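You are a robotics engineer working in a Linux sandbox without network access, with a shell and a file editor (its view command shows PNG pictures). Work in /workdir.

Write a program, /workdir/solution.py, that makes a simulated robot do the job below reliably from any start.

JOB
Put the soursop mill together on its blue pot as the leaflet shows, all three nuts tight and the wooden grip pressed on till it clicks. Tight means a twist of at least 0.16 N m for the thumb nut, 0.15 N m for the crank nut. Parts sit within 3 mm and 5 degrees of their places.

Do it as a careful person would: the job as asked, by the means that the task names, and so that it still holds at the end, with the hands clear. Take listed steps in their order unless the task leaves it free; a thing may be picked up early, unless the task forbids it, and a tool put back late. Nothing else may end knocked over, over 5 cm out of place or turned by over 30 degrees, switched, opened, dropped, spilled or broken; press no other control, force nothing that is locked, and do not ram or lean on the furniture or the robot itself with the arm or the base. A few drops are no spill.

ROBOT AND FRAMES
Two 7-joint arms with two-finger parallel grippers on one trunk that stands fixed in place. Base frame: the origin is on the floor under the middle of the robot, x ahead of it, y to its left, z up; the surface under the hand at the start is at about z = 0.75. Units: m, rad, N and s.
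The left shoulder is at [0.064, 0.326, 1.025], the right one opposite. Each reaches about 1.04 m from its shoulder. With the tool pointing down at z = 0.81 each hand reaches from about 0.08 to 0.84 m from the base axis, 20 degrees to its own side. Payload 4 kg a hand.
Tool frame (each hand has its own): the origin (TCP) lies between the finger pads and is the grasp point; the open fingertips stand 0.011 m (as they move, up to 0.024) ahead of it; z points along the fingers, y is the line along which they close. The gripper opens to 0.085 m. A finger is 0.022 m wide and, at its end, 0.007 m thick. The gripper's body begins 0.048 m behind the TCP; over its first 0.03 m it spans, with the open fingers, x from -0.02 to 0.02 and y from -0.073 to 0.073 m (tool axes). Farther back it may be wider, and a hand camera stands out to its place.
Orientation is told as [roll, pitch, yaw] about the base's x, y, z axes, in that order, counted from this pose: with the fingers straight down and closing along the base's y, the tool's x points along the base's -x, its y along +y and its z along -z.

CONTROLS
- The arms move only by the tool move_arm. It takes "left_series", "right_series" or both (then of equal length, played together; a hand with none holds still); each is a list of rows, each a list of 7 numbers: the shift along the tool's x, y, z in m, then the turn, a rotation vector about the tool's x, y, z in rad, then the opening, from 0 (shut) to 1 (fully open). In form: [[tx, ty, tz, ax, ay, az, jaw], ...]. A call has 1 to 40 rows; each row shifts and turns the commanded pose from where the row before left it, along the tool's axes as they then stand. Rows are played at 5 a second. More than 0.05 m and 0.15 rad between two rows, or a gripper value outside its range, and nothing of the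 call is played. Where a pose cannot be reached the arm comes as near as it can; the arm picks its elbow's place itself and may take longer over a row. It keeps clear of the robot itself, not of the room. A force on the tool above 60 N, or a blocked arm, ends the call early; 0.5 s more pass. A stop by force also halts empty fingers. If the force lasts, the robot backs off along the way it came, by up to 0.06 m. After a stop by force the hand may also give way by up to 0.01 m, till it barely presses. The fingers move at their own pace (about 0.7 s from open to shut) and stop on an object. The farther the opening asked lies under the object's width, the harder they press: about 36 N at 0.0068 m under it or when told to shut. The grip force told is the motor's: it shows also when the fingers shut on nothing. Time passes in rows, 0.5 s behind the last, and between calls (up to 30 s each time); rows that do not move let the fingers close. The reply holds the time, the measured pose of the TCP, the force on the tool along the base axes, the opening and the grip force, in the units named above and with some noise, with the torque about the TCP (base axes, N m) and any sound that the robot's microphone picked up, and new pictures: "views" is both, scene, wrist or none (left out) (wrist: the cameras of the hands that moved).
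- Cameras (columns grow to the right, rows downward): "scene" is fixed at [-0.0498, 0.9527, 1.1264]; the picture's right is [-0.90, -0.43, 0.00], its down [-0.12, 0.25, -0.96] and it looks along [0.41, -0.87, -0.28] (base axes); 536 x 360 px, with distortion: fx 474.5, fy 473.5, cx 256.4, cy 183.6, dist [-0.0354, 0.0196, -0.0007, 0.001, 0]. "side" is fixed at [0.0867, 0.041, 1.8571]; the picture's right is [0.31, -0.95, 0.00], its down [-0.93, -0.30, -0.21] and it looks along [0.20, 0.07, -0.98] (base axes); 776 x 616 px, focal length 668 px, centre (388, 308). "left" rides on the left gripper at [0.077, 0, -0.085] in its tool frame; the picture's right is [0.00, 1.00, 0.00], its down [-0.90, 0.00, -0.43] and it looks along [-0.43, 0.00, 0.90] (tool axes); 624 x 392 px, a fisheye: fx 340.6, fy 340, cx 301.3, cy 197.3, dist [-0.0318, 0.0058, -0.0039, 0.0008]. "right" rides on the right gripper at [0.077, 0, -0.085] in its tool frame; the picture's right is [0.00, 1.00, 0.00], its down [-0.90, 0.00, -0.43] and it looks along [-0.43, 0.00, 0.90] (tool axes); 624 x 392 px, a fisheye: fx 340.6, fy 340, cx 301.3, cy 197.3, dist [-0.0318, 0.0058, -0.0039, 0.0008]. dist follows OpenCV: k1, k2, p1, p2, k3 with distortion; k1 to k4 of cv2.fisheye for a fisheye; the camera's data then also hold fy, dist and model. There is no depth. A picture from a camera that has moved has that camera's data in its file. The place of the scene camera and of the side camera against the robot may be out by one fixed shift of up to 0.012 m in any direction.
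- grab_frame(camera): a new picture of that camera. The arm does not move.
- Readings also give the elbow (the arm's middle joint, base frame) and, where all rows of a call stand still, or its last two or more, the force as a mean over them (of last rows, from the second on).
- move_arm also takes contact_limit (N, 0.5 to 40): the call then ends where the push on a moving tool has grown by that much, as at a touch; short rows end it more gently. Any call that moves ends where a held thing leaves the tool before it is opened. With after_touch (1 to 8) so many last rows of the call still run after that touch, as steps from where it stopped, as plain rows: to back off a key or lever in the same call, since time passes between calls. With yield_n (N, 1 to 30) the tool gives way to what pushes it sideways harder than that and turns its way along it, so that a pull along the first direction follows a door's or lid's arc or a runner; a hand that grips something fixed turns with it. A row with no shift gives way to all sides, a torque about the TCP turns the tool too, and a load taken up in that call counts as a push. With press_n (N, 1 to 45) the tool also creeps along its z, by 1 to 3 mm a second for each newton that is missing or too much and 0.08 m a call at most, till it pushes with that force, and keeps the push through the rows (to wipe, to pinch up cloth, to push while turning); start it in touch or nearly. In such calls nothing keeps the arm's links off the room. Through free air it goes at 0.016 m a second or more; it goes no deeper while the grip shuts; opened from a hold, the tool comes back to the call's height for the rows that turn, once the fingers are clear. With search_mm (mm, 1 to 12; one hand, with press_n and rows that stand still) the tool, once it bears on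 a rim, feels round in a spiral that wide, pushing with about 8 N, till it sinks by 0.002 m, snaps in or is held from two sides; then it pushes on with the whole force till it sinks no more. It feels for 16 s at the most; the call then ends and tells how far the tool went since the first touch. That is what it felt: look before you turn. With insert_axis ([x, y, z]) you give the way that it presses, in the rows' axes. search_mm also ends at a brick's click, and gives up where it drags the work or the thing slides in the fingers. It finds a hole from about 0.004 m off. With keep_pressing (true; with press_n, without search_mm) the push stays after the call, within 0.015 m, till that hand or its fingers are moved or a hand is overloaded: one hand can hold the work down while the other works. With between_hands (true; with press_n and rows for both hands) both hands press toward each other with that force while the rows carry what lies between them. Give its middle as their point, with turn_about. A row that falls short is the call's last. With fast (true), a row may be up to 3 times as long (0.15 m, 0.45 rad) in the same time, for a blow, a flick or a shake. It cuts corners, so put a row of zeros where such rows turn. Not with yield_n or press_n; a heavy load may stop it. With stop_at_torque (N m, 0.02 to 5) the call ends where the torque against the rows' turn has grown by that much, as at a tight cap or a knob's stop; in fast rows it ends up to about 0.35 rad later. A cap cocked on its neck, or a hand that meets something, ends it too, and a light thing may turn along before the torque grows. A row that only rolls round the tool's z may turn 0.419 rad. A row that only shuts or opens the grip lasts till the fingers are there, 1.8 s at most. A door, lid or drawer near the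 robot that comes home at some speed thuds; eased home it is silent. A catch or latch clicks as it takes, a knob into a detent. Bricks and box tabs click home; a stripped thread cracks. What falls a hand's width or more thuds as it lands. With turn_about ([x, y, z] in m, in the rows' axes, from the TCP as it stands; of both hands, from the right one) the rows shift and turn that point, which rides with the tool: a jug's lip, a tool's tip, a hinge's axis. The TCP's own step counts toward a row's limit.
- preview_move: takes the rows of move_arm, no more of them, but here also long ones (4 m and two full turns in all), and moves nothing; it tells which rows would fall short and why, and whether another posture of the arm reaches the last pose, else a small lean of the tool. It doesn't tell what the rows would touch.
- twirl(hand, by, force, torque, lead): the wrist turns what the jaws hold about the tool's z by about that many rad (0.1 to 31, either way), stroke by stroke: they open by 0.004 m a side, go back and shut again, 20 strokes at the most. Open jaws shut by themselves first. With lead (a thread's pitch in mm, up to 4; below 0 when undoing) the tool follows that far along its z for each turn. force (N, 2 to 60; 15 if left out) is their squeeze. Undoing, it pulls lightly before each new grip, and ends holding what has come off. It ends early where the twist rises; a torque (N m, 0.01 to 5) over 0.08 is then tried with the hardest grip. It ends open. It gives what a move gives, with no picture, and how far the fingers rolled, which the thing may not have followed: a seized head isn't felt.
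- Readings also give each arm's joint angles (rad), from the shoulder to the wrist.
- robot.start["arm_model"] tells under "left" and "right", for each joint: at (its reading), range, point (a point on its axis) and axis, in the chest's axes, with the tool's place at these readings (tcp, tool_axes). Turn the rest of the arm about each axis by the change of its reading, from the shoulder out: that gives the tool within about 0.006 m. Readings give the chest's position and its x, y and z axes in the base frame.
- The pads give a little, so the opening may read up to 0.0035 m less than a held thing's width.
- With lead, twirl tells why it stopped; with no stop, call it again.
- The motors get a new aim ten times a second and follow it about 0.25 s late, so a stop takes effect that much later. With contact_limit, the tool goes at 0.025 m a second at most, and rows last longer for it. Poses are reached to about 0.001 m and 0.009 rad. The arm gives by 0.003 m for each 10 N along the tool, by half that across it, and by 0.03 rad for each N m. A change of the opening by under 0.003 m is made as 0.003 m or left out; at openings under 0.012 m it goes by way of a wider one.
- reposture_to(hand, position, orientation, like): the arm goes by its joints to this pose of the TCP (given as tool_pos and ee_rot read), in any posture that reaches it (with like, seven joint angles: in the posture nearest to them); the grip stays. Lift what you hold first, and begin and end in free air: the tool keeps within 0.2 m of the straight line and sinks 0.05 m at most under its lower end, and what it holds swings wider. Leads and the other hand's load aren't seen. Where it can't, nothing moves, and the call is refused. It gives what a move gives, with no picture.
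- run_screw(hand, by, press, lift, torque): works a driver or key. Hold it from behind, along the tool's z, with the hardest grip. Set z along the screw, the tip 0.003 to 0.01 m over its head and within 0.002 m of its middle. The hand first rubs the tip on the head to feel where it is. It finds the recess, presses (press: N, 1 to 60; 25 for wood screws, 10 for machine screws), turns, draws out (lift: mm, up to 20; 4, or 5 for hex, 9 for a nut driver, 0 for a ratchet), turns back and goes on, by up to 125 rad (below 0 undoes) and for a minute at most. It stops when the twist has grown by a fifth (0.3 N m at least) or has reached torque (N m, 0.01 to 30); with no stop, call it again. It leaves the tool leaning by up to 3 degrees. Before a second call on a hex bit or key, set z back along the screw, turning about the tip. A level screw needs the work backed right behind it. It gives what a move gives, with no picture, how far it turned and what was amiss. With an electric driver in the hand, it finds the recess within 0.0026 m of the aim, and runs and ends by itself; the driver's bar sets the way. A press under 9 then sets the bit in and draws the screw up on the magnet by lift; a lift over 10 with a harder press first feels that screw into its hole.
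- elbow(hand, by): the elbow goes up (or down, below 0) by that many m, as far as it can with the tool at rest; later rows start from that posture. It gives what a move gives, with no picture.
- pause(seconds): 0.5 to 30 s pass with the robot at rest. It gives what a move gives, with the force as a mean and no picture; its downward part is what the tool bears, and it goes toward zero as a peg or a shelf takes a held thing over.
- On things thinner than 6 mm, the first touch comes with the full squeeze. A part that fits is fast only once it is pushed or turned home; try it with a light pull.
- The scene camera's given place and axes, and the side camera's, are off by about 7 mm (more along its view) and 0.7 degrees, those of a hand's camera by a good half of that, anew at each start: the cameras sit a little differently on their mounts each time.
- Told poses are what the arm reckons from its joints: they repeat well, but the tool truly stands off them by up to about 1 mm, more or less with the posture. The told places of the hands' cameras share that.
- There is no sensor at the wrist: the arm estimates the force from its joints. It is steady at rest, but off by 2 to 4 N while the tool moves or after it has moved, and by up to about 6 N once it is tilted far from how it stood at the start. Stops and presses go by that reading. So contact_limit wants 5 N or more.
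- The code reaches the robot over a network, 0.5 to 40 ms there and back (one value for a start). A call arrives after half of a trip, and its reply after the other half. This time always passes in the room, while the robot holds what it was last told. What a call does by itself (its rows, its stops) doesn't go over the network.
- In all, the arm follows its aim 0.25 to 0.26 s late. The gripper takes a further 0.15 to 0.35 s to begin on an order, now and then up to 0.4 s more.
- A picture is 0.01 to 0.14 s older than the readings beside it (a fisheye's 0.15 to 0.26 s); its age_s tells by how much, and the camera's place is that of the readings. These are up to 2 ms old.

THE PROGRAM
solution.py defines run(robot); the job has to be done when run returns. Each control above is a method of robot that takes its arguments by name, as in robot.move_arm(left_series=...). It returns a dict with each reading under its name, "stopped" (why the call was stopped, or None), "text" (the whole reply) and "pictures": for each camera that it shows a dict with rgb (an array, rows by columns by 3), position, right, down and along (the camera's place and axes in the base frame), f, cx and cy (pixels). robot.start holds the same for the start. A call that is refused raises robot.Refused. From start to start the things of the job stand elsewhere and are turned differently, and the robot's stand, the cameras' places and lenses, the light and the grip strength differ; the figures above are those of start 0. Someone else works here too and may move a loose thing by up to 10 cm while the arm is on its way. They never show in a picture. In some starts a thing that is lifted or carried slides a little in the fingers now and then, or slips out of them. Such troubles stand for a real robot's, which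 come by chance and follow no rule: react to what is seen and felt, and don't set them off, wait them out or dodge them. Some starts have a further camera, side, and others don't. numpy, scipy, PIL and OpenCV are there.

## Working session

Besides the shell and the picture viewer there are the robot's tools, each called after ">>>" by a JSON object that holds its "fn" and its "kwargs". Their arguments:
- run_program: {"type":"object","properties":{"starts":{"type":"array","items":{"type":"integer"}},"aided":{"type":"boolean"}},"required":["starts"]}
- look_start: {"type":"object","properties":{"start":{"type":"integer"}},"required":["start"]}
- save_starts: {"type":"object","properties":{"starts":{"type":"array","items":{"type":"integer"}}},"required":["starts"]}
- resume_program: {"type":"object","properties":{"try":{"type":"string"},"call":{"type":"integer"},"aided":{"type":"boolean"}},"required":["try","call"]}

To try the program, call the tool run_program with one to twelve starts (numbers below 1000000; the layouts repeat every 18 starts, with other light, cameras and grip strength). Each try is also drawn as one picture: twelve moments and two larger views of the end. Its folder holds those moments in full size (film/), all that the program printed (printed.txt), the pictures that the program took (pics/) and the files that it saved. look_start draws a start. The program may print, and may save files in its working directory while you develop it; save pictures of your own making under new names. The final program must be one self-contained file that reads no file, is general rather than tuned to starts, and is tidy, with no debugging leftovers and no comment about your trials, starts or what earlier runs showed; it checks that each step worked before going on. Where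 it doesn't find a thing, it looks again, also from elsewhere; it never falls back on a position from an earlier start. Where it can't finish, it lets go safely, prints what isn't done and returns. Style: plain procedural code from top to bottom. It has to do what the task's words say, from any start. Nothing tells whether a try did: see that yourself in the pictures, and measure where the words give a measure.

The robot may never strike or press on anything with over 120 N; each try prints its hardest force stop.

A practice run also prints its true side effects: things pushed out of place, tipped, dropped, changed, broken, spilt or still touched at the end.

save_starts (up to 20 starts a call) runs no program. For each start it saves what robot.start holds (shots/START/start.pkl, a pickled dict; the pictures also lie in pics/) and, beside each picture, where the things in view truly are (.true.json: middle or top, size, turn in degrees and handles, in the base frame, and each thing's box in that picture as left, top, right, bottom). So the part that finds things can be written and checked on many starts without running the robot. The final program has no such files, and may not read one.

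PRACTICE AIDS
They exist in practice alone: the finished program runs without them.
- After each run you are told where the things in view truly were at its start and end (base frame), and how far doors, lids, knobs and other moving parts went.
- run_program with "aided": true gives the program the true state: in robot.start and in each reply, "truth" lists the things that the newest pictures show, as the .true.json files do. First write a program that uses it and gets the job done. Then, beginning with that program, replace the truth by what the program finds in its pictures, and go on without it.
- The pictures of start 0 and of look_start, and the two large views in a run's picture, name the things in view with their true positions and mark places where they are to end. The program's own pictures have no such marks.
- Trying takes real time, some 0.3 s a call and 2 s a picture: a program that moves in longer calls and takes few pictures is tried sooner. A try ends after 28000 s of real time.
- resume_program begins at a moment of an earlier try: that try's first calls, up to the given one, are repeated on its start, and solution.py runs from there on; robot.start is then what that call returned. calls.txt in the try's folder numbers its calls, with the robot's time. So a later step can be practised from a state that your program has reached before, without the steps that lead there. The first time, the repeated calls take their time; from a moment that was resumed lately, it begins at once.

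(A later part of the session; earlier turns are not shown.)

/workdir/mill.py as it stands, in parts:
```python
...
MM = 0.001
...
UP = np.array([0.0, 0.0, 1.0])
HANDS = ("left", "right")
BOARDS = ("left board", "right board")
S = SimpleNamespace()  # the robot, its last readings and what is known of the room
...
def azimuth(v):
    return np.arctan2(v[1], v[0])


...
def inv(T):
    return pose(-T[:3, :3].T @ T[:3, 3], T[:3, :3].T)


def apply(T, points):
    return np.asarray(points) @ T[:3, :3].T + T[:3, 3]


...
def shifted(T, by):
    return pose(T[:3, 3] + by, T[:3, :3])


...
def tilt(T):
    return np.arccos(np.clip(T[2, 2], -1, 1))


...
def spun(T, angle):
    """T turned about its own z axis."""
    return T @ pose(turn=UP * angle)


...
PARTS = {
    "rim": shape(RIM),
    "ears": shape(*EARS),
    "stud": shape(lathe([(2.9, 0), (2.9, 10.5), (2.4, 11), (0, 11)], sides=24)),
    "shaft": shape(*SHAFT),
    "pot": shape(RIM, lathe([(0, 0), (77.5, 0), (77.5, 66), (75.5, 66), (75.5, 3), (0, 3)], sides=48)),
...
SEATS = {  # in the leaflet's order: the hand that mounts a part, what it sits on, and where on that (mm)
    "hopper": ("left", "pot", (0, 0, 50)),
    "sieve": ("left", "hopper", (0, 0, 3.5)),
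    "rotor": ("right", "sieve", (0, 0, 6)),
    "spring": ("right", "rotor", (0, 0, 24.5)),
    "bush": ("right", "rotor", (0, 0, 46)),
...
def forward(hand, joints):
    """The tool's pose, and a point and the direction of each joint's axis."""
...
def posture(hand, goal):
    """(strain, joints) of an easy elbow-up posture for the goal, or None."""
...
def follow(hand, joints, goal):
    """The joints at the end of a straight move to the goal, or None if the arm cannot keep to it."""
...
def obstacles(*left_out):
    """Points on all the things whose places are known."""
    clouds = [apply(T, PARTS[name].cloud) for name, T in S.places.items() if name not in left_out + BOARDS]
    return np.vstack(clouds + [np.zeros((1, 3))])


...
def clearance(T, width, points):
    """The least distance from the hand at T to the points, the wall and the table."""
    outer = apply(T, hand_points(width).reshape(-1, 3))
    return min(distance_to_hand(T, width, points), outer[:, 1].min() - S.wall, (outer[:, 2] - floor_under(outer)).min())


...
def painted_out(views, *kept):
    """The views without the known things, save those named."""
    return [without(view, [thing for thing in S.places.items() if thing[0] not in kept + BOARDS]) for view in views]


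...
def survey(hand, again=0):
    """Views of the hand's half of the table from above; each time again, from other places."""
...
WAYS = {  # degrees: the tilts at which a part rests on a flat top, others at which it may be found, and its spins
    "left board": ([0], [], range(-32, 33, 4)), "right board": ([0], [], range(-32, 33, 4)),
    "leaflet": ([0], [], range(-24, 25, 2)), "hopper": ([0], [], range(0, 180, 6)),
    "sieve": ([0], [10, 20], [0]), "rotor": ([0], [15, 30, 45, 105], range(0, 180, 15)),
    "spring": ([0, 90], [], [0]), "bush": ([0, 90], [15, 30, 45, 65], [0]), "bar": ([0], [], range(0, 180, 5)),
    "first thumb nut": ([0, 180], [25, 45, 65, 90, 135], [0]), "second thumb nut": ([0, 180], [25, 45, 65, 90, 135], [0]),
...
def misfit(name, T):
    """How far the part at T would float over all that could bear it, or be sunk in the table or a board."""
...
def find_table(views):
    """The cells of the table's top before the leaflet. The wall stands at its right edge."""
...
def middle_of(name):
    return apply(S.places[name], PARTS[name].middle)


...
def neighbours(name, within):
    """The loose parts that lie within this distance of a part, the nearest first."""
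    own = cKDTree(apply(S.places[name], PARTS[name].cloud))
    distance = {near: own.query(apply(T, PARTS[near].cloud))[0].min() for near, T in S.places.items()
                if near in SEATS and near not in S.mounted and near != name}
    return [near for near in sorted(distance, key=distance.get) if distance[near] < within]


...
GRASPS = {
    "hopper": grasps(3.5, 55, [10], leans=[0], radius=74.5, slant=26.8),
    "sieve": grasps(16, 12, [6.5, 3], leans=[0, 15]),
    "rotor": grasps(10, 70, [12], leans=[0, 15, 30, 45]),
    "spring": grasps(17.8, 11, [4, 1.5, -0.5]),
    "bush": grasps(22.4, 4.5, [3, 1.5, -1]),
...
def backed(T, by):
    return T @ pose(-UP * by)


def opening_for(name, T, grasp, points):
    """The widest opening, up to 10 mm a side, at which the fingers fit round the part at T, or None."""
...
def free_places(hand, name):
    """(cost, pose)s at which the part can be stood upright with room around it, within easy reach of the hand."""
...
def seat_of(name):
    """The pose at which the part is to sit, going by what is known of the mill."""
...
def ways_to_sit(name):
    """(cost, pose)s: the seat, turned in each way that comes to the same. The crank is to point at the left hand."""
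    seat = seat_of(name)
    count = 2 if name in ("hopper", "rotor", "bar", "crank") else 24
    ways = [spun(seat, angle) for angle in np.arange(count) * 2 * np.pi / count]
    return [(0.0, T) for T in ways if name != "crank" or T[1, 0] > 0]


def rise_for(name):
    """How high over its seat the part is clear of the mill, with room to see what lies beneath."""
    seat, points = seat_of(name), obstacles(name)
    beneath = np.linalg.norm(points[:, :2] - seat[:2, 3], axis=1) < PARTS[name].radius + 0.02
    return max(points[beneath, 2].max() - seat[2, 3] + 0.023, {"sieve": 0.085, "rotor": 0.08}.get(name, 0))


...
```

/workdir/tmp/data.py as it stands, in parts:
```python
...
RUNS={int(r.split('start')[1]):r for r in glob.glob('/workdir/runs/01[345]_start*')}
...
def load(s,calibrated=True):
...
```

```bash
cd /workdir && cat tmp/dev.py tmp/p4.py tmp/p1.py both.sh tmp/both.sh 2>/dev/null; ls tmp | head -100
```

```text
# ---- development harness
import pickle,os,sys,time,json
np.set_printoptions(precision=2,suppress=True,linewidth=200)
D=SimpleNamespace(calls=0,fits=[],log=None,t0=time.time())
def log(*a):
    if D.log is None: D.log=open('log.txt','a')
    print(f'[{D.calls}]',*a,file=D.log,flush=True)
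class Proxy:
    def __init__(s,r): s.r=r; s.Refused=r.Refused; s.start=r.start
    def __getattr__(s,k):
        def f(**kw):
            try: rep=getattr(s.r,k)(**kw)
            except s.Refused as e: log('REFUSED',k,e); raise
            D.calls+=1; D.last=rep
            t=rep.get('text','')
            extra=[l for l in t.split('\n') if l.strip() and not l.startswith(('clock','left_','right_','chest','picture','truth','left joints','right joints','stopped in row'))]
            if k!='grab_frame' and (rep.get('stopped') or extra): log(k,{a:b for a,b in kw.items() if 'series' not in a and a not in('views','like')},'|',(rep.get('stopped') or '')[:110],'|',' / '.join(extra)[:400])
            return rep
        return f
def show(T): return f'{T[:3,3]*1000} tilt {np.degrees(tilt(T)):.1f}@{np.degrees(azimuth(T[:3,2])):.0f} yaw {np.degrees(azimuth(T[:3,0])):.1f}'
_look=look
def look(hand):
    v=_look(hand); v.id=(os.getcwd(),D.calls,hand); v.width=float(reading(hand,'grip_width'))
    with open('views.pkl','ab') as f: pickle.dump(dict(id=v.id,width=v.width,reading=tool(hand),aim=S.aim[hand],held=S.held[hand],mount=S.mount[hand],places=dict(S.places),truth=D.last.get('truth'),**{k:getattr(v,k) for k in('tool','focal','centre','dist')},rgb=v.rgb.astype(np.uint8)),f)
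    return v
_fit=fit
def fit(name,start,views,slack,*a,**k):
    T=_fit(name,start,views,slack,*a,**k)
    if not getattr(D,'quiet',0):
        sc=k.get('screens',())
        log('fit',name,[v.id[1] for v in views],show(T),'d',(T[:3,3]-start[:3,3])*1000,'m',np.array([match(name,T,[v],sc) for v in views]))
        with open('fits.pkl','ab') as f: pickle.dump((D.calls,name,T,[(v.id,v.pose) for v in views]),f)
    return T
def checkpoint(tag):
    pickle.dump((D.calls,{k:v for k,v in vars(S).items() if k!='robot'}),open(f'cp_{tag}.pkl','wb')); log('CHECKPOINT',tag,f'clock {S.now["clock"]} real {time.time()-D.t0:.0f}')
def restore(robot,path):
    D.calls,st=pickle.load(open('/workdir/runs/'+path,'rb')); vars(S).update(st); S.robot=robot; S.samples={h:0 for h in HANDS}; D.t0=time.time()
    S.now.update({k:v for k,v in robot.start.items() if k.startswith(('left_','right_','clock'))})
def seed_truth(robot):
    N={'enamel catch pot':'pot','mill hopper':'hopper','sieve disc':'sieve','red paddle rotor':'rotor','coil spring':'spring','brass bush':'bush','bridge bar':'bar','crank arm':'crank','crank nut':'crank nut','wooden crank grip':'grip'}
    nuts=['first thumb nut','second thumb nut']
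    for t in robot.start['truth']:
        n=N.get(t['name']) or (t['name']=='thumb nut' and nuts.pop(0))
        if n:
            T=pose((0,0,0),UP*np.radians(t['yaw']))
            if t['tilt']: T=T@pose(turn=(0,np.radians(t['tilt']),0))
            S.places[n]=shifted(T,np.array(t['centre'])-apply(T,PARTS[n].middle))
from c3 import *
import mill
def tl(T): return f'{np.degrees(np.pi-tilt(T)):.0f}'
for s in map(int,sys.argv[1:]):
    P,C,full,where=pickle.load(open(f'prep{s}.pkl','rb')); st=pickle.load(open(RUNS[s]+'/cp_end.pkl','rb'))[1]; vars(S).update(st)
    S.places=dict(full); S.mounted=[]; S.wrong=[]; t0=time.time()
    V=load(s); V=V.survey['left']+V.survey['right']
    for v,p in zip(V,P): v.pose=p
    S.table=find_table(painted_out(V)); o=f'{s}'
    for n in SEATS:
        if len(WAYS[n][2])==1 or n=='crank nut': S.places[n]=spun(S.places[n],azimuth(S.places[n][2,:2]))
    for n,(hand,_,_) in SEATS.items():
        t1=time.time(); rise=rise_for(n); goals=ways_to_sit(n); note_=''
        for k in range(3):
            up=tilt(S.places[n])<np.radians({"sieve": 25, "rotor": 50, "crank": 12}.get(n,8))
            if up and n not in('sieve','rotor','crank'): S.places[n]=levelled(S.places[n])
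            plan=up and plan_pick(hand,n,goals,rise,0)
            if plan: break
            done=False
            for thing in [n]+neighbours(n,0.04):
                places=free_places(hand,thing)
                for c in (hand,other(hand)):
                    p=plan_pick(c,thing,places,0.05,np.pi/2)
                    if p:
                        g=best_goal(c,thing,inv(p[0].pose),p[0].width,places,0.05)
                        note_+=f' [{"" if thing==n else "MOVE "+thing}{"" if c==hand else " OTHER"} t{np.degrees(tilt(S.places[thing])):.0f} {tl(S.places[thing]@p[0].pose)}/{np.degrees(p[0].lean):.0f} w{(p[1]-p[0].width)*1000:.0f} d{gap(g,S.places[thing])*100:.0f}]'
                        S.places[thing]=g; done=True; break
                if done: break
            if not done: note_+=' NOWAY'; break
        if plan and plan[1]-plan[0].width<0.019: note_+=f' w{(plan[1]-plan[0].width)*1000:.0f}'
        if plan and plan[0].cost>0.01: note_+=f' c{plan[0].cost:.1f}'
        if not plan: note_+=' FAIL'
        if time.time()-t1>4: note_+=f' {time.time()-t1:.0f}s'
        if note_: o+=f'|{n}{note_}'
        S.places[n]=goals[0][1]; S.mounted.append(n)
        if n=='crank nut':
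            crank=S.places['crank']; pin=apply(crank,[PIN,0,0.024]); k=[]
            for g in grasps(8,0,[4],leans=[55,65]):
                T=pose(pin,crank[:3,:3])@g.pose; inward=-unit(T[:2,2])@crank[:2,0]
                b=inward>0.8 and clearance(T,0.03,obstacles('crank'))>0.004 and posture('left',backed(T,0.07))
                if b and follow('left',b[1],T) is not None: k.append((b[0]-3*inward-g.lean+2*T[2,0],inward,g.lean,T[2,0]))
            o+=f'|fence {len(k)} {np.round(min(k),1) if k else ""}'
    print(o,flush=True)
from c3 import *
import mill
for s in map(int,sys.argv[1:]):
    P,C,full,where=pickle.load(open(f'prep{s}.pkl','rb')); d=load(s); V=d.survey['left']+d.survey['right']
    for v,p in zip(V,P): v.pose=p
    vars(S).update(d.state); S.places={'pot':full['pot']}; S.mounted=[]; S.wrong=[]; t0=time.time()
    ok=find_fittings(V); take_stock(V); o=f'{s} {ok} {time.time()-t0:.0f}s '
    for n in SEATS:
        if n not in S.places: o+=f'|{n} NONE'; continue
        e,k=min((np.linalg.norm(middle_of(n)-C[k]['centre']),k) for k in C if k and k[-9:]==n[-9:]); dt=np.degrees(tilt(S.places[n]))-C[k]['tilt']
        if e>0.005 or abs(dt)>12: o+=f'|{n} {e*1000:.0f}mm {dt:.0f}deg'
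    print(o,flush=True); pickle.dump((S.places,S.table,S.wall),open(f'stock{s}.pkl','wb'))
export OMP_NUM_THREADS=1; timeout 570 python3 "$@" 27 28 29 30 31 32 33 34 35 > o_a.txt 2>&1 &
timeout 570 python3 "$@" 18 19 20 21 22 23 24 25 26 > o_b.txt 2>&1; wait
a.py
base.py
both.sh
c1.py
c2.py
c3.py
c4.py
c5.py
crop.py
data.py
dev.py
extra.py
fits.py
g1.py
g2.py
g3.py
g4.py
g5.py
g6.py
g7.py
geo.py
gt18.pkl
gt19.pkl
gt20.pkl
gt21.pkl
gt22.pkl
gt23.pkl
gt24.pkl
gt25.pkl
gt26.pkl
gt27.pkl
gt28.pkl
gt29.pkl
gt30.pkl
gt31.pkl
gt32.pkl
gt33.pkl
gt34.pkl
gt35.pkl
m.png
m2.png
m3.png
m_crank.png
m_rotor.png
m_sieve.png
mont.py
mounts0.pkl
mounts13.pkl
o1.py
o_a.txt
o_b.txt
o_c.txt
p1.py
p2.py
p3.py
p4.py
prep18.pkl
prep19.pkl
prep20.pkl
prep21.pkl
prep22.pkl
prep23.pkl
prep24.pkl
prep25.pkl
prep26.pkl
prep27.pkl
prep28.pkl
prep29.pkl
prep30.pkl
prep31.pkl
prep32.pkl
prep33.pkl
prep34.pkl
prep35.pkl
prof
r1.py
r2.py
r2_18.pkl
r2_27.pkl
r3.py
s1.py
s2.py
s3.py
sheet.py
sheet0.png
sheet1.png
sheet2.png
show.py
stock18.pkl
stock19.pkl
stock20.pkl
stock21.pkl
stock22.pkl
stock23.pkl
stock24.pkl
stock25.pkl
stock27.pkl
stock28.pkl
stock29.pkl
stock30.pkl
```

```bash
cd /workdir && cat tmp/fits.py tmp/v.py tmp/c3.py; python3 - <<'E'
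import json,glob
f=sorted(glob.glob('/workdir/shots/0/pics/*true.json'))[0]
print(json.dumps(json.load(open(f)))[:1500])
E
ls runs; cat tmp/o_b.txt tmp/o_a.txt
```

```text
# contact sheet of fits: run dir, cols, selectors (call numbers or name)
import sys,pickle; sys.path.insert(0,'/workdir'); sys.path.insert(0,'/workdir/tmp')
from geo import *
def stream(f):
    out=[]
    with open(f,'rb') as h:
        while True:
            try: out.append(pickle.load(h))
            except EOFError: return out
_V={}
def views_of(run):
    if run not in _V: _V[run]={r['id'][1]:r for r in stream(run+'/views.pkl')}
    return _V[run]
def view_of(r,P=None):
    rgb=r['rgb'].astype(np.float32)
    v=SimpleNamespace(hand=r['id'][2],id=r['id'],tool=r['reading'],pose=r['reading']@CAMERA@r['mount'],rgb=rgb,smooth=cv2.GaussianBlur(rgb,(0,0),0.6),focal=r['focal'],centre=r['centre'],dist=r['dist'],usable=np.ones(rgb.shape[:2],np.uint8),edges=edge_directions(cv2.GaussianBlur(rgb,(0,0),0.6)),rec=r)
    mask_fingers(v,r['width'])
    if P is not None: v.pose=P
    return v
if __name__=='__main__':
    run=glob.glob('/workdir/runs/'+sys.argv[1]+'*')[0]; cols=int(sys.argv[2]); sel=sys.argv[3:]; ims=[]; size=1500//cols
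    for c,name,T,vs in stream(run+'/fits.pkl'):
        if sel and not any(s==str(c) or s==name or ('-' in s and int(s.split('-')[0])<=c<=int(s.split('-')[1])) for s in sel): continue
        for id,P in vs:
            v=view_of(views_of(id[0] if os.path.exists(id[0]) else run)[id[1]],P); v.rgb=v.rgb*(0.75+0.25*v.usable[...,None])
            im=overlay(v,[(PARTS[name],T)],size=size); cv2.putText(im,f'{c} {name} v{id[1]}',(3,14),0,0.45,(0,255,255),1); ims.append(im)
    sheet(ims,cols)
# raw crop of a stored view: run id[:cx:cy:half] ...
import sys; sys.path.insert(0,'/workdir/tmp')
from fits import *
run=glob.glob('/workdir/runs/'+sys.argv[1]+'*')[0]; cols=int(sys.argv[2]); R=views_of(run); o=[]; size=1500//cols
for a in sys.argv[3:]:
    a=list(map(int,a.split(':'))); im=R[a[0]]['rgb'][:,:,::-1]
    if len(a)>1:
        cx,cy,h=a[1:]; im=cv2.copyMakeBorder(im,200,200,200,200,0)[200+cy-h:200+cy+h,200+cx-h:200+cx+h]; im=cv2.resize(im[::-1,::-1],(size,size),interpolation=cv2.INTER_CUBIC)
    else: im=cv2.resize(im[::-1,::-1],(size,size*392//624),interpolation=cv2.INTER_CUBIC)
    cv2.putText(im,str(a[0]),(3,14),0,0.5,(0,255,255),1); o.append(im)
sheet(o,cols)
from r1 import *
def prepare(s):
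    d=load(s); base_places(d); P=S.places['pot']
    for h in HANDS:
        S.mount={h:np.eye(4)}; T,M=fit_mount(h,P,d.cal[h]+d.survey[h])
        for v in d.close:
            if v.hand==h: v.pose=v.tool@CAMERA@M
    full=dict(S.places); gt=pickle.load(open(f'gt{s}.pkl','rb')); C=truths(d)
    for n,t in C.items():
        if n in gt and gt[n][0]>0.3 and np.linalg.norm(apply(gt[n][1],PARTS[n].middle)-t['centre'])<0.006: full[n]=gt[n][1]
        elif n not in full and n in PARTS: full[n]=pose(t['centre']-PARTS[n].middle)
    return d,C,full
if __name__=='__main__':
  ims=[]
  for s in map(int,sys.argv[2:]):
    d,C,full=prepare(s); V=d.survey['left']+d.survey['right']; o=f'{s}'
    front=min(C[b]['centre'][0] for b in BOARDS)-0.2
    where=(GRID[...,0]>front)&(GRID[...,0]<0.78)&(GRID[...,1]>C['right board']['centre'][1]-0.26)&(GRID[...,1]<C['left board']['centre'][1]+0.24)
    for n in ['crank','spring']:
        S.places={k:v for k,v in full.items() if k not in (n,'spring')}
        W=painted_out(V); sp=likely_spots(n,W,where); e=[np.linalg.norm(p[:2,3]-C[n]['centre'][:2]) for _,p in sp]
        k=int(np.argmin(e)) if e else -1; other=max([x[0] for i,x in enumerate(sp) if i!=k]+[0])
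        o+=f'|{n[:3]} {k} {e[k]*1000:2.0f} {sp[k][0]:.2f}/{other:.2f}'.replace('0.','.') if sp else f'|{n[:3]} NONE'
        if n==sys.argv[1]:
            val,seen=seen_from_above(W,[likeness(v,SIGNS[n][0]) for v in W],SIGNS[n][1]); im=np.uint8(np.dstack([val*255+(1-seen)*90*(val<.6),val*255,val*255]))
            for i,(sc,p) in enumerate(sp[:6]): c=(int((p[1,3]+0.8)/CELL),int((p[0,3]-0.2)/CELL)); cv2.circle(im,c,12,(0,255,0) if i==k else (0,0,255),1)
            ims.append(im[:280,100:700][::-1,::-1].copy())
    print(o,flush=True)
  if ims: sheet(ims,2)
{"time_s": 0.0, "things": [{"name": "enamel catch pot", "centre": [0.479, 0.113, 0.785], "size": [0.159, 0.159, 0.07], "yaw": 172.0, "tilt": 0, "foot_top_z": [0.75, 0.82], "box": [80, 64, 227, 215]}, {"name": "mill hopper", "centre": [0.494, 0.443, 0.799], "size": [0.206, 0.168, 0.083], "yaw": -99.0, "tilt": 0, "foot_top_z": [0.758, 0.841], "box": [354, 77, 525, 235]}, {"name": "sieve disc", "centre": [0.292, 0.277, 0.768], "size": [0.102, 0.102, 0.02], "yaw": 52.0, "tilt": 0, "foot_top_z": [0.758, 0.778], "box": [245, -70, 347, 14]}, {"name": "red paddle rotor", "centre": [0.551, -0.277, 0.808], "size": [0.093, 0.089, 0.103], "yaw": -111.0, "tilt": 15, "foot_top_z": [0.747, 0.869], "box": [-44, 169, 8, 224]}, {"name": "coil spring", "centre": [0.558, -0.181, 0.769], "size": [0.018, 0.017, 0.022], "yaw": 8.0, "tilt": 0, "foot_top_z": [0.758, 0.78], "box": [11, 187, 25, 202]}, {"name": "brass bush", "centre": [0.425, -0.328, 0.763], "size": [0.023, 0.022, 0.009], "yaw": -13.0, "tilt": 0, "foot_top_z": [0.758, 0.767], "box": [-43, 118, -32, 134]}, {"name": "bridge bar", "centre": [0.306, -0.209, 0.771], "size": [0.206, 0.024, 0.006], "yaw": -90.0, "tilt": 0, "foot_top_z": [0.768, 0.774], "box": [-50, 18, 28, 74]}, {"name":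 "crank arm", "centre": [0.422, -0.274, 0.773], "size": [0.078, 0.021, 0.03], "yaw": 82.0, "tilt": 0, "foot_top_z": [0.758, 0.788], "box": [-39, 107, -9, 133]}, {"name": "thumb nut", "centre": [0.463, 0.287, 0.766], "size": [0.026, 0.025, 0.016], "yaw": -164.0
002_start0
003_start0
004_start0
005_start0
006_start13
007_start13
008_start13
009_start13
010_start13
011_start13
012_start13
013_start18
013_start19
013_start23
014_start20
014_start21
014_start22
014_start24
014_start25
014_start26
014_start27
014_start28
015_start29
015_start30
015_start31
015_start32
015_start33
015_start34
015_start35
18|sieve [ t0 15/15 w20 d9]|crank nut [ t42 27/15 w20 d20]|fence 14 [-5.6  1.   1.1 -0.9]|grip [ t85 40/45 w20 d3]
19|rotor [ t33 20/15 w20 d43]|bush [ OTHER t48 48/0 w20 d22]|second thumb nut [ t47 11/45 w20 d17]|crank [ t90 45/45 w20 d23]|crank nut [ t63 63/0 w20 d13]|fence 12 [-5.5  1.   1.1 -0.9]|grip [ t85 25/60 w20 d10]
20|rotor [ t36 8/30 w20 d54]|fence 8 [-5.1  1.   1.  -0.8]|grip NOWAY FAIL
21|crank nut [ OTHER t42 42/0 w20 d6] 9s|fence 12 [-5.5  1.   1.1 -0.9]|grip [ t85 40/45 w20 d15]
22|bush [ t11 11/0 w20 d12]|first thumb nut [ t48 48/0 w20 d12]|fence 12 [-5.5  1.   1.1 -0.9]|grip [ OTHER t85 25/60 w20 d25]
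23|rotor [ t29 1/30 w20 d60]|bush c0.2|crank [ t30 16/45 w20 d24]|crank nut NOWAY FAIL 4s|fence 12 [-5.5  1.   1.1 -0.9]|grip [ t85 25/60 w20 d3] [ t0 0/0 w20 d0] [ t0 0/0 w20 d0] FAIL 15s
24|spring [ t90 30/60 w20 d2]|bush c0.2|fence 12 [-5.5  1.   1.1 -0.9]|grip [ t85 40/45 w20 d7] [ t0 0/0 w20 d0] [ t0 0/0 w20 d0] FAIL 15s
25|crank [ t15 15/0 w20 d23]|fence 8 [-5.3  1.   1.1 -0.9]|grip [ t85 40/45 w20 d29]
26|rotor [ t18 16/15 w20 d47] [ t0 0/0 w20 d0] [ t0 0/0 w20 d0] FAIL|first thumb nut [ t48 21/30 w20 d15]|crank [ t90 30/60 w20 d20] [ t0 0/0 w20 d4] [ t0 0/0 w20 d2] FAIL|fence 12 [-5.5  1.   1.1 -0.9]|grip [ t85 55/30 w20 d9] [ t0 0/0 w20 d0] [ t0 0/0 w20 d0] FAIL 14s
27|rotor [ t30 1/30 w20 d39]|bush [ t27 13/15 w20 d6]|second thumb nut [ t43 43/0 w20 d14]|fence 16 [-5.6  1.   1.1 -0.9]|grip [ t85 55/30 w20 d7]
28|sieve [ t0 15/15 w20 d25]|rotor [ t26 11/15 w20 d54]|spring [MOVE crank nut t0 0/0 w20 d4] NOWAY FAIL|bush c0.2|crank c0.2|fence 14 [-5.6  1.   1.1 -0.9]
29|second thumb nut [ t43 13/30 w20 d21]|crank [ t36 9/45 w20 d28]|fence 14 [-5.5  1.   1.1 -0.9]|grip NOWAY FAIL
30|crank [ t0 45/45 w20 d7]|crank nut [ t42 21/30 w20 d23]|fence 16 [-5.6  1.   1.1 -0.9]|grip [ t85 40/45 w20 d7]
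31|fence 16 [-5.6  1.   1.1 -0.9]|grip [ t85 40/45 w20 d14]
32|bush c0.2|second thumb nut [ t49 4/45 w20 d16]|crank c0.2|fence 12 [-5.5  1.   1.1 -0.9]|grip NOWAY FAIL
33|spring NOWAY FAIL|bush [MOVE crank t0 0/0 w20 d15] [ t33 22/15 w20 d8]|fence 8 [-5.3  1.   1.1 -0.9]|grip [ t85 40/45 w20 d30]
34|first thumb nut [ t44 44/0 w20 d8]|crank NOWAY FAIL|fence 8 [-5.3  1.   1.1 -0.9]|grip [ t85 40/45 w20 d4] [ t0 0/0 w20 d2] [ t0 0/0 w20 d0] FAIL 15s
35|rotor [ t0 0/0 w20 d32] [ t0 0/0 w20 d0] [ t0 0/0 w20 d0] FAIL|spring [ t0 0/0 w20 d2] [ t0 0/0 w20 d0] [ t0 0/0 w20 d0] FAIL 67s|bush c0.2|crank [ t24 22/45 w20 d11] [ t0 0/0 w20 d4] [ t0 0/0 w20 d0] FAIL|fence 8 [-5.3  1.   1.1 -0.9]|grip NOWAY FAIL
```

```bash
cd /workdir/tmp && cat > p5.py <<'E'
from c3 import *
import mill, collections
def setup(s,upto):
    P,C,full,where=pickle.load(open(f'prep{s}.pkl','rb')); st=pickle.load(open(RUNS[s]+'/cp_end.pkl','rb'))[1]; vars(S).update(st)
    S.places=dict(full); S.mounted=[]; S.wrong=[]
    S.places,S.table,S.wall=dict(full),*pickle.load(open(f'stock{s}.pkl','rb'))[1:]
    for n in SEATS:
        if len(WAYS[n][2])==1 or n=='crank nut': S.places[n]=spun(S.places[n],azimuth(S.places[n][2,:2]))
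    for n in SEATS:
        if n==upto: break
        S.places[n]=ways_to_sit(n)[0][1]; S.mounted.append(n)
    return C
def show(T): return f'{(T[:3,3]*1000).round(0)} tilt {np.degrees(tilt(T)):.1f}@{np.degrees(azimuth(T[:3,2])):.0f} yaw {np.degrees(azimuth(T[:3,0])):.1f}'
if __name__=='__main__':
  for a in sys.argv[1:]:
    s,n=a.split(':'); s=int(s); C=setup(s,n); hand=SEATS[n][0]
    print('==',s,n,show(S.places[n]),'mid',(middle_of(n)*1000).round(),'true',C[n]['centre'],C[n]['tilt'],'wall',round(S.wall,3),'pot',S.places['pot'][:2,3].round(3),'near',neighbours(n,0.04), 'misfit',round(misfit(n,S.places[n])*1000,1))
    T,points=S.places[n],obstacles(n); why=collections.Counter(); places=free_places(hand,n)
    for g in GRASPS[n]:
        goal=T@g.pose
        if goal[2,2]>-0.45: why['flat']+=1; continue
        if clearance(goal,g.width,np.zeros((1,3)))<MM: why['floor/wall']+=1; continue
        op=opening_for(n,T,g,points)
        if not op:
            why['opening' if opening_for(n,T,g,np.zeros((1,3))) is None else 'neighbour']+=1; continue
        h=posture(hand,backed(goal,0.06))
        if not h or follow(hand,h[1],goal) is None: why['reach']+=1; continue
        why[f'ok{np.degrees(g.lean):.0f}']+=1
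    print(dict(why))
    seat=seat_of(n); sh=forward(hand,S.arms[hand]['at'])[1][1]; r=rise_for(n); G=GRASPS[n][0].pose
    print('rise',round(r,3),'wrist dist',[round(float(np.linalg.norm(apply(shifted(w[1],UP*r)@G,[0,0,-0.3094])-sh)),3) for w in ways_to_sit(n)[:2]], 'at seat',round(float(np.linalg.norm(apply(seat@G,[0,0,-0.3094])-sh)),3))
E
OMP_NUM_THREADS=1 python3 p5.py 20:grip 29:grip 32:grip 35:grip "23:crank nut" 28:spring 33:spring 34:crank 18:sieve 28:sieve 19:rotor 20:rotor 27:rotor 30:crank 26:rotor 35:spring 24:grip 26:crank
```

```text
== 20 grip [ 589. -425.  761.] tilt 85.0@-119 yaw 61.4 mid [ 579. -443.  763.] true [0.578, -0.442, 0.763] 85 wall -0.586 pot [0.589 0.036] near [] misfit -0.1
{'flat': 348, 'floor/wall': 84}
rise 0.041 wrist dist [0.467, 0.521] at seat 0.459
== 29 grip [ 460. -205.  769.] tilt 85.0@5 yaw -175.2 mid [ 481. -203.  771.] true [0.481, -0.204, 0.771] 85 wall -0.584 pot [0.458 0.059] near [] misfit 0.1
{'flat': 348, 'floor/wall': 77, 'neighbour': 7}
rise 0.041 wrist dist [0.359, 0.395] at seat 0.348
== 32 grip [ 610. -325.  768.] tilt 85.0@-27 yaw 152.6 mid [ 629. -334.  770.] true [0.628, -0.335, 0.771] 85 wall -0.584 pot [0.496 0.053] near [] misfit 0.5
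{'flat': 348, 'floor/wall': 80, 'reach': 4}
rise 0.041 wrist dist [0.388, 0.431] at seat 0.379Traceback (most recent call last):
  File "/workdir/tmp/p5.py", line 16, in <module>
    s,n=a.split(':'); s=int(s); C=setup(s,n); hand=SEATS[n][0]
                                  ~~~~~^^^^^
  File "/workdir/tmp/p5.py", line 6, in setup
    S.places,S.table,S.wall=dict(full),*pickle.load(open(f'stock{s}.pkl','rb'))[1:]
                                                    ~~~~^^^^^^^^^^^^^^^^^^^^^^
FileNotFoundError: [Errno 2] No such file or directory: 'stock35.pkl'
```

```bash
cd /workdir/tmp && cat > p6.py <<'E'
from c3 import *
for s in map(int,sys.argv[1:]):
    P,C,full,where=pickle.load(open(f'prep{s}.pkl','rb')); st=pickle.load(open(RUNS[s]+'/cp_end.pkl','rb'))[1]; vars(S).update(st)
    S.places=dict(full); V=load(s); V=V.survey['left']+V.survey['right']
    for v,p in zip(V,P): v.pose=p
    t=find_table(painted_out(V)); pickle.dump((None,t,S.wall),open(f'table{s}.pkl','wb')); print(s,full['pot'][:2,3].round(3),S.wall)
E
sh both.sh p6.py; cat o_b.txt o_a.txt; sed -i 's/stock{s}/table{s}/' p5.py
OMP_NUM_THREADS=1 python3 p5.py 35:grip "23:crank nut" 28:spring 33:spring 34:crank 18:sieve 28:sieve 19:rotor 20:rotor 27:rotor 30:crank 26:rotor 35:spring 24:grip 26:crank
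```

```text
18 [0.478 0.113] -0.5359999999999988
19 [0.512 0.049] -0.5860000000000024
20 [0.589 0.036] -0.5860000000000024
21 [0.501 0.085] -0.5860000000000024
22 [0.49  0.031] -0.5860000000000024
23 [0.539 0.137] -0.48600000000000054
24 [0.529 0.101] -0.5359999999999988
25 [ 0.604 -0.033] -0.6839999999999948
26 [0.557 0.14 ] -0.5359999999999988
27 [0.379 0.042] -0.5839999999999956
28 [0.444 0.064] -0.5359999999999988
29 [0.458 0.059] -0.5839999999999956
30 [0.397 0.047] -0.5860000000000024
31 [0.405 0.134] -0.5359999999999988
32 [0.496 0.053] -0.5839999999999956
33 [ 0.567 -0.018] -0.6839999999999948
34 [0.588 0.017] -0.6340000000000031
35 [0.638 0.036] -0.5839999999999956
== 35 grip [ 589. -356.  768.] tilt 85.0@9 yaw -171.1 mid [ 609. -353.  770.] true [0.61, -0.353, 0.771] 85 wall -0.584 pot [0.638 0.036] near [] misfit 1.1
{'flat': 348, 'floor/wall': 80, 'reach': 4}
rise 0.041 wrist dist [0.518, 0.575] at seat 0.511
== 23 crank nut [538. -25. 754.] tilt 41.5@94 yaw -86.0 mid [538. -19. 761.] true [0.538, -0.019, 0.762] 42 wall -0.486 pot [0.539 0.137] near [] misfit 1.6
{'flat': 186, 'floor/wall': 419, 'neighbour': 30, 'opening': 8, 'ok45': 5}
rise 0.033 wrist dist [0.433, 0.489] at seat 0.428
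== 28 spring [ 483. -361.  758.] tilt 90.0@-90 yaw 90.0 mid [ 483. -371.  758.] true [0.482, -0.372, 0.758] 90 wall -0.536 pot [0.444 0.064] near ['crank nut'] misfit 0.6
{'flat': 546, 'floor/wall': 102}
rise 0.1 wrist dist [0.29, 0.328] at seat 0.277
== 33 spring [ 459. -257.  758.] tilt 90.0@90 yaw 89.6 mid [ 459. -246.  758.] true [0.459, -0.246, 0.758] 90 wall -0.684 pot [ 0.567 -0.018] near [] misfit 0.2
{'flat': 546, 'floor/wall': 98, 'neighbour': 2, 'ok60': 2}
rise 0.1 wrist dist [0.366, 0.424] at seat 0.356
== 34 crank [ 356. -371.  760.] tilt 81.1@180 yaw -90.3 mid [ 341. -399.  762.] true [0.343, -0.398, 0.76] 90 wall -0.634 pot [0.588 0.017] near [] misfit 1.0
{'flat': 38, 'reach': 8}
rise 0.045 wrist dist [0.54] at seat 0.525
== 18 sieve [292. 277. 758.] tilt 0.0@165 yaw -15.5 mid [292. 277. 767.] true [0.292, 0.277, 0.768] 0 wall -0.536 pot [0.478 0.113] near [] misfit 0.1
{'opening': 48, 'reach': 70, 'ok15': 26}
rise 0.085 wrist dist [0.52, 0.54] at seat 0.495
== 28 sieve [266. 304. 758.] tilt 0.0@174 yaw -5.8 mid [266. 304. 768.] true [0.266, 0.304, 0.768] 0 wall -0.536 pot [0.444 0.064] near [] misfit -0.1
{'opening': 48, 'reach': 78, 'ok15': 18}
rise 0.085 wrist dist [0.516, 0.535] at seat 0.49
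== 19 rotor [ 580. -352.  758.] tilt 32.8@-27 yaw 47.0 mid [ 605. -364.  801.] true [0.606, -0.365, 0.802] 32 wall -0.586 pot [0.512 0.049] near [] misfit 0.0
{'floor/wall': 22, 'opening': 18, 'reach': 70, 'flat': 18, 'ok30': 14, 'ok45': 12, 'ok15': 14}
rise 0.096 wrist dist [0.422, 0.834] at seat 0.392
== 20 rotor [ 654. -370.  764.] tilt 36.0@25 yaw 107.2 mid [ 681. -358.  805.] true [0.68, -0.358, 0.804] 36 wall -0.586 pot [0.589 0.036] near [] misfit -1.2
{'opening': 6, 'reach': 84, 'ok45': 18, 'flat': 28, 'ok30': 14, 'neighbour': 18}
rise 0.096 wrist dist [0.487, 0.877] at seat 0.46
== 27 rotor [ 426. -407.  756.] tilt 30.4@-108 yaw 149.5 mid [ 417. -432.  800.] true [0.418, -0.432, 0.801] 28 wall -0.584 pot [0.379 0.042] near ['bush'] misfit 1.5
{'floor/wall': 105, 'opening': 10, 'reach': 14, 'flat': 18, 'ok45': 11, 'ok30': 10}
rise 0.096 wrist dist [0.321, 0.745] at seat 0.28
== 30 crank [ 426. -195.  758.] tilt 0.0@-52 yaw 100.9 mid [ 420. -167.  773.] true [0.42, -0.168, 0.773] 0 wall -0.586 pot [0.397 0.047] near [] misfit 0.0
{'floor/wall': 20, 'neighbour': 15, 'ok45': 4, 'reach': 6, 'opening': 1}
rise 0.045 wrist dist [0.409] at seat 0.388
== 26 rotor [ 608. -364.  751.] tilt 18.4@-88 yaw -2.4 mid [ 609. -380.  799.] true [0.608, -0.38, 0.8] 18 wall -0.536 pot [0.557 0.14 ] near [] misfit 0.0
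{'ok45': 18, 'opening': 15, 'floor/wall': 85, 'reach': 12, 'ok15': 18, 'ok30': 18, 'flat': 2}
rise 0.096 wrist dist [0.521, 0.916] at seat 0.496
== 35 spring [ 586. -294.  757.] tilt 0.0@-4 yaw 176.4 mid [ 586. -294.  768.] true [0.586, -0.294, 0.769] 0 wall -0.584 pot [0.638 0.036] near [] misfit 0.5
{'floor/wall': 173, 'reach': 43, 'ok15': 144, 'ok0': 72, 'ok30': 132, 'neighbour': 38, 'ok45': 22, 'opening': 21, 'ok60': 3}
rise 0.1 wrist dist [0.472, 0.534] at seat 0.464
== 24 grip [ 596. -137.  768.] tilt 85.0@-142 yaw 37.6 mid [ 579. -150.  770.] true [0.579, -0.15, 0.771] 85 wall -0.536 pot [0.529 0.101] near [] misfit 0.5
{'flat': 348, 'floor/wall': 77, 'ok45': 2, 'ok60': 4, 'reach': 1}
rise 0.041 wrist dist [0.449, 0.497] at seat 0.441
== 26 crank [ 429. -276.  768.] tilt 89.9@-66 yaw 23.5 mid [ 461. -279.  768.] true [0.46, -0.279, 0.768] 90 wall -0.536 pot [0.557 0.14 ] near [] misfit 0.7
{'flat': 38, 'floor/wall': 4, 'ok60': 4}
rise 0.045 wrist dist [0.586] at seat 0.572
```

```bash
cd /workdir/tmp && python3 - <<'E'
s=open('p5.py').read()
s=s.replace("why['opening' if opening_for(n,T,g,np.zeros((1,3))) is None else 'neighbour']+=1; continue",
"why['opening' if opening_for(n,T,g,np.zeros((1,3))) is None else next((k for k in S.places if k!=n and k not in BOARDS and opening_for(n,T,g,apply(S.places[k],PARTS[k].cloud)) is None),'?')]+=1; continue")
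s=s[:s.index("    seat=seat_of(n)")]+"    print('in board',(apply(inv(S.places['right board']),middle_of(n))*1000).round())\n"
open('p5.py','w').write(s)
E
OMP_NUM_THREADS=1 python3 p5.py 29:grip 20:grip "23:crank nut" 28:spring 33:spring 34:crank 30:crank; python3 - <<'E'
import sys; sys.path.insert(0,'/workdir/tmp')
from p5 import *
setup(35,'rotor')
for h in HANDS: print(forward(h,S.arms[h]['at'])[1][:2].round(3), S.arms[h]['range'].round(2).tolist(), S.arms[h]['axis'][0])
E
```

```text
== 29 grip [ 460. -205.  769.] tilt 85.0@5 yaw -175.2 mid [ 481. -203.  771.] true [0.481, -0.204, 0.771] 85 wall -0.584 pot [0.458 0.059] near [] misfit 0.1
{'flat': 348, 'floor/wall': 77, 'stands': 7}
in board [-25.  71.  21.]
== 20 grip [ 589. -425.  761.] tilt 85.0@-119 yaw 61.4 mid [ 579. -443.  763.] true [0.578, -0.442, 0.763] 85 wall -0.586 pot [0.589 0.036] near [] misfit -0.1
{'flat': 348, 'floor/wall': 84}
in board [  54. -181.   13.]
== 23 crank nut [538. -25. 754.] tilt 41.5@94 yaw -86.0 mid [538. -19. 761.] true [0.538, -0.019, 0.762] 42 wall -0.486 pot [0.539 0.137] near [] misfit 1.6
{'flat': 186, 'floor/wall': 419, 'pot': 11, 'hopper': 19, 'opening': 8, 'ok45': 5}
in board [ 76. 145.  11.]
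== 28 spring [ 483. -361.  758.] tilt 90.0@-90 yaw 90.0 mid [ 483. -371.  758.] true [0.482, -0.372, 0.758] 90 wall -0.536 pot [0.444 0.064] near ['crank nut'] misfit 0.6
{'flat': 546, 'floor/wall': 102}
in board [  52. -156.    8.]
== 33 spring [ 459. -257.  758.] tilt 90.0@90 yaw 89.6 mid [ 459. -246.  758.] true [0.459, -0.246, 0.758] 90 wall -0.684 pot [ 0.567 -0.018] near [] misfit 0.2
{'flat': 546, 'floor/wall': 98, 'hopper': 2, 'ok60': 2}
in board [ 10. 150.   8.]
== 34 crank [ 356. -371.  760.] tilt 81.1@180 yaw -90.3 mid [ 341. -399.  762.] true [0.343, -0.398, 0.76] 90 wall -0.634 pot [0.588 0.017] near [] misfit 1.0
{'flat': 38, 'reach': 8}
in board [-187.  -72.   12.]
== 30 crank [ 426. -195.  758.] tilt 0.0@-52 yaw 100.9 mid [ 420. -167.  773.] true [0.42, -0.168, 0.773] 0 wall -0.586 pot [0.397 0.047] near [] misfit 0.0
{'floor/wall': 20, 'stands': 14, 'ok45': 4, 'reach': 6, 'opening': 1, 'leaflet': 1}
in board [-1. 76. 23.]
[[0.06  0.33  0.896]
 [0.061 0.335 1.025]] [[-3.05, 3.05], [-2.2, 2.2], [-3.05, 3.05], [0.03, 2.53], [-3.05, 3.05], [-2.04, 2.04], [-3.05, 3.05]] [ 0.  0. -1.]
[[ 0.06  -0.33   0.896]
 [ 0.057 -0.334  1.025]] [[-3.05, 3.05], [-2.2, 2.2], [-3.05, 3.05], [0.03, 2.53], [-3.05, 3.05], [-2.04, 2.04], [-3.05, 3.05]] [0. 0. 1.]
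```

```bash
cd /workdir && ls runs/015_start30 runs/015_start30/film | head -40
```

```text
runs/015_start30:
calls.txt
cp_end.pkl
film
film.png
log.txt
pics
printed.txt
solution.py
truth0.pkl
views.pkl

runs/015_start30/film:
00_0s.png
01_21s.png
02_34s.png
03_60s.png
04_76s.png
05_100s.png
06_113s.png
07_136s.png
08_156s.png
09_187s.png
10_221s.png
11_264s.png
```

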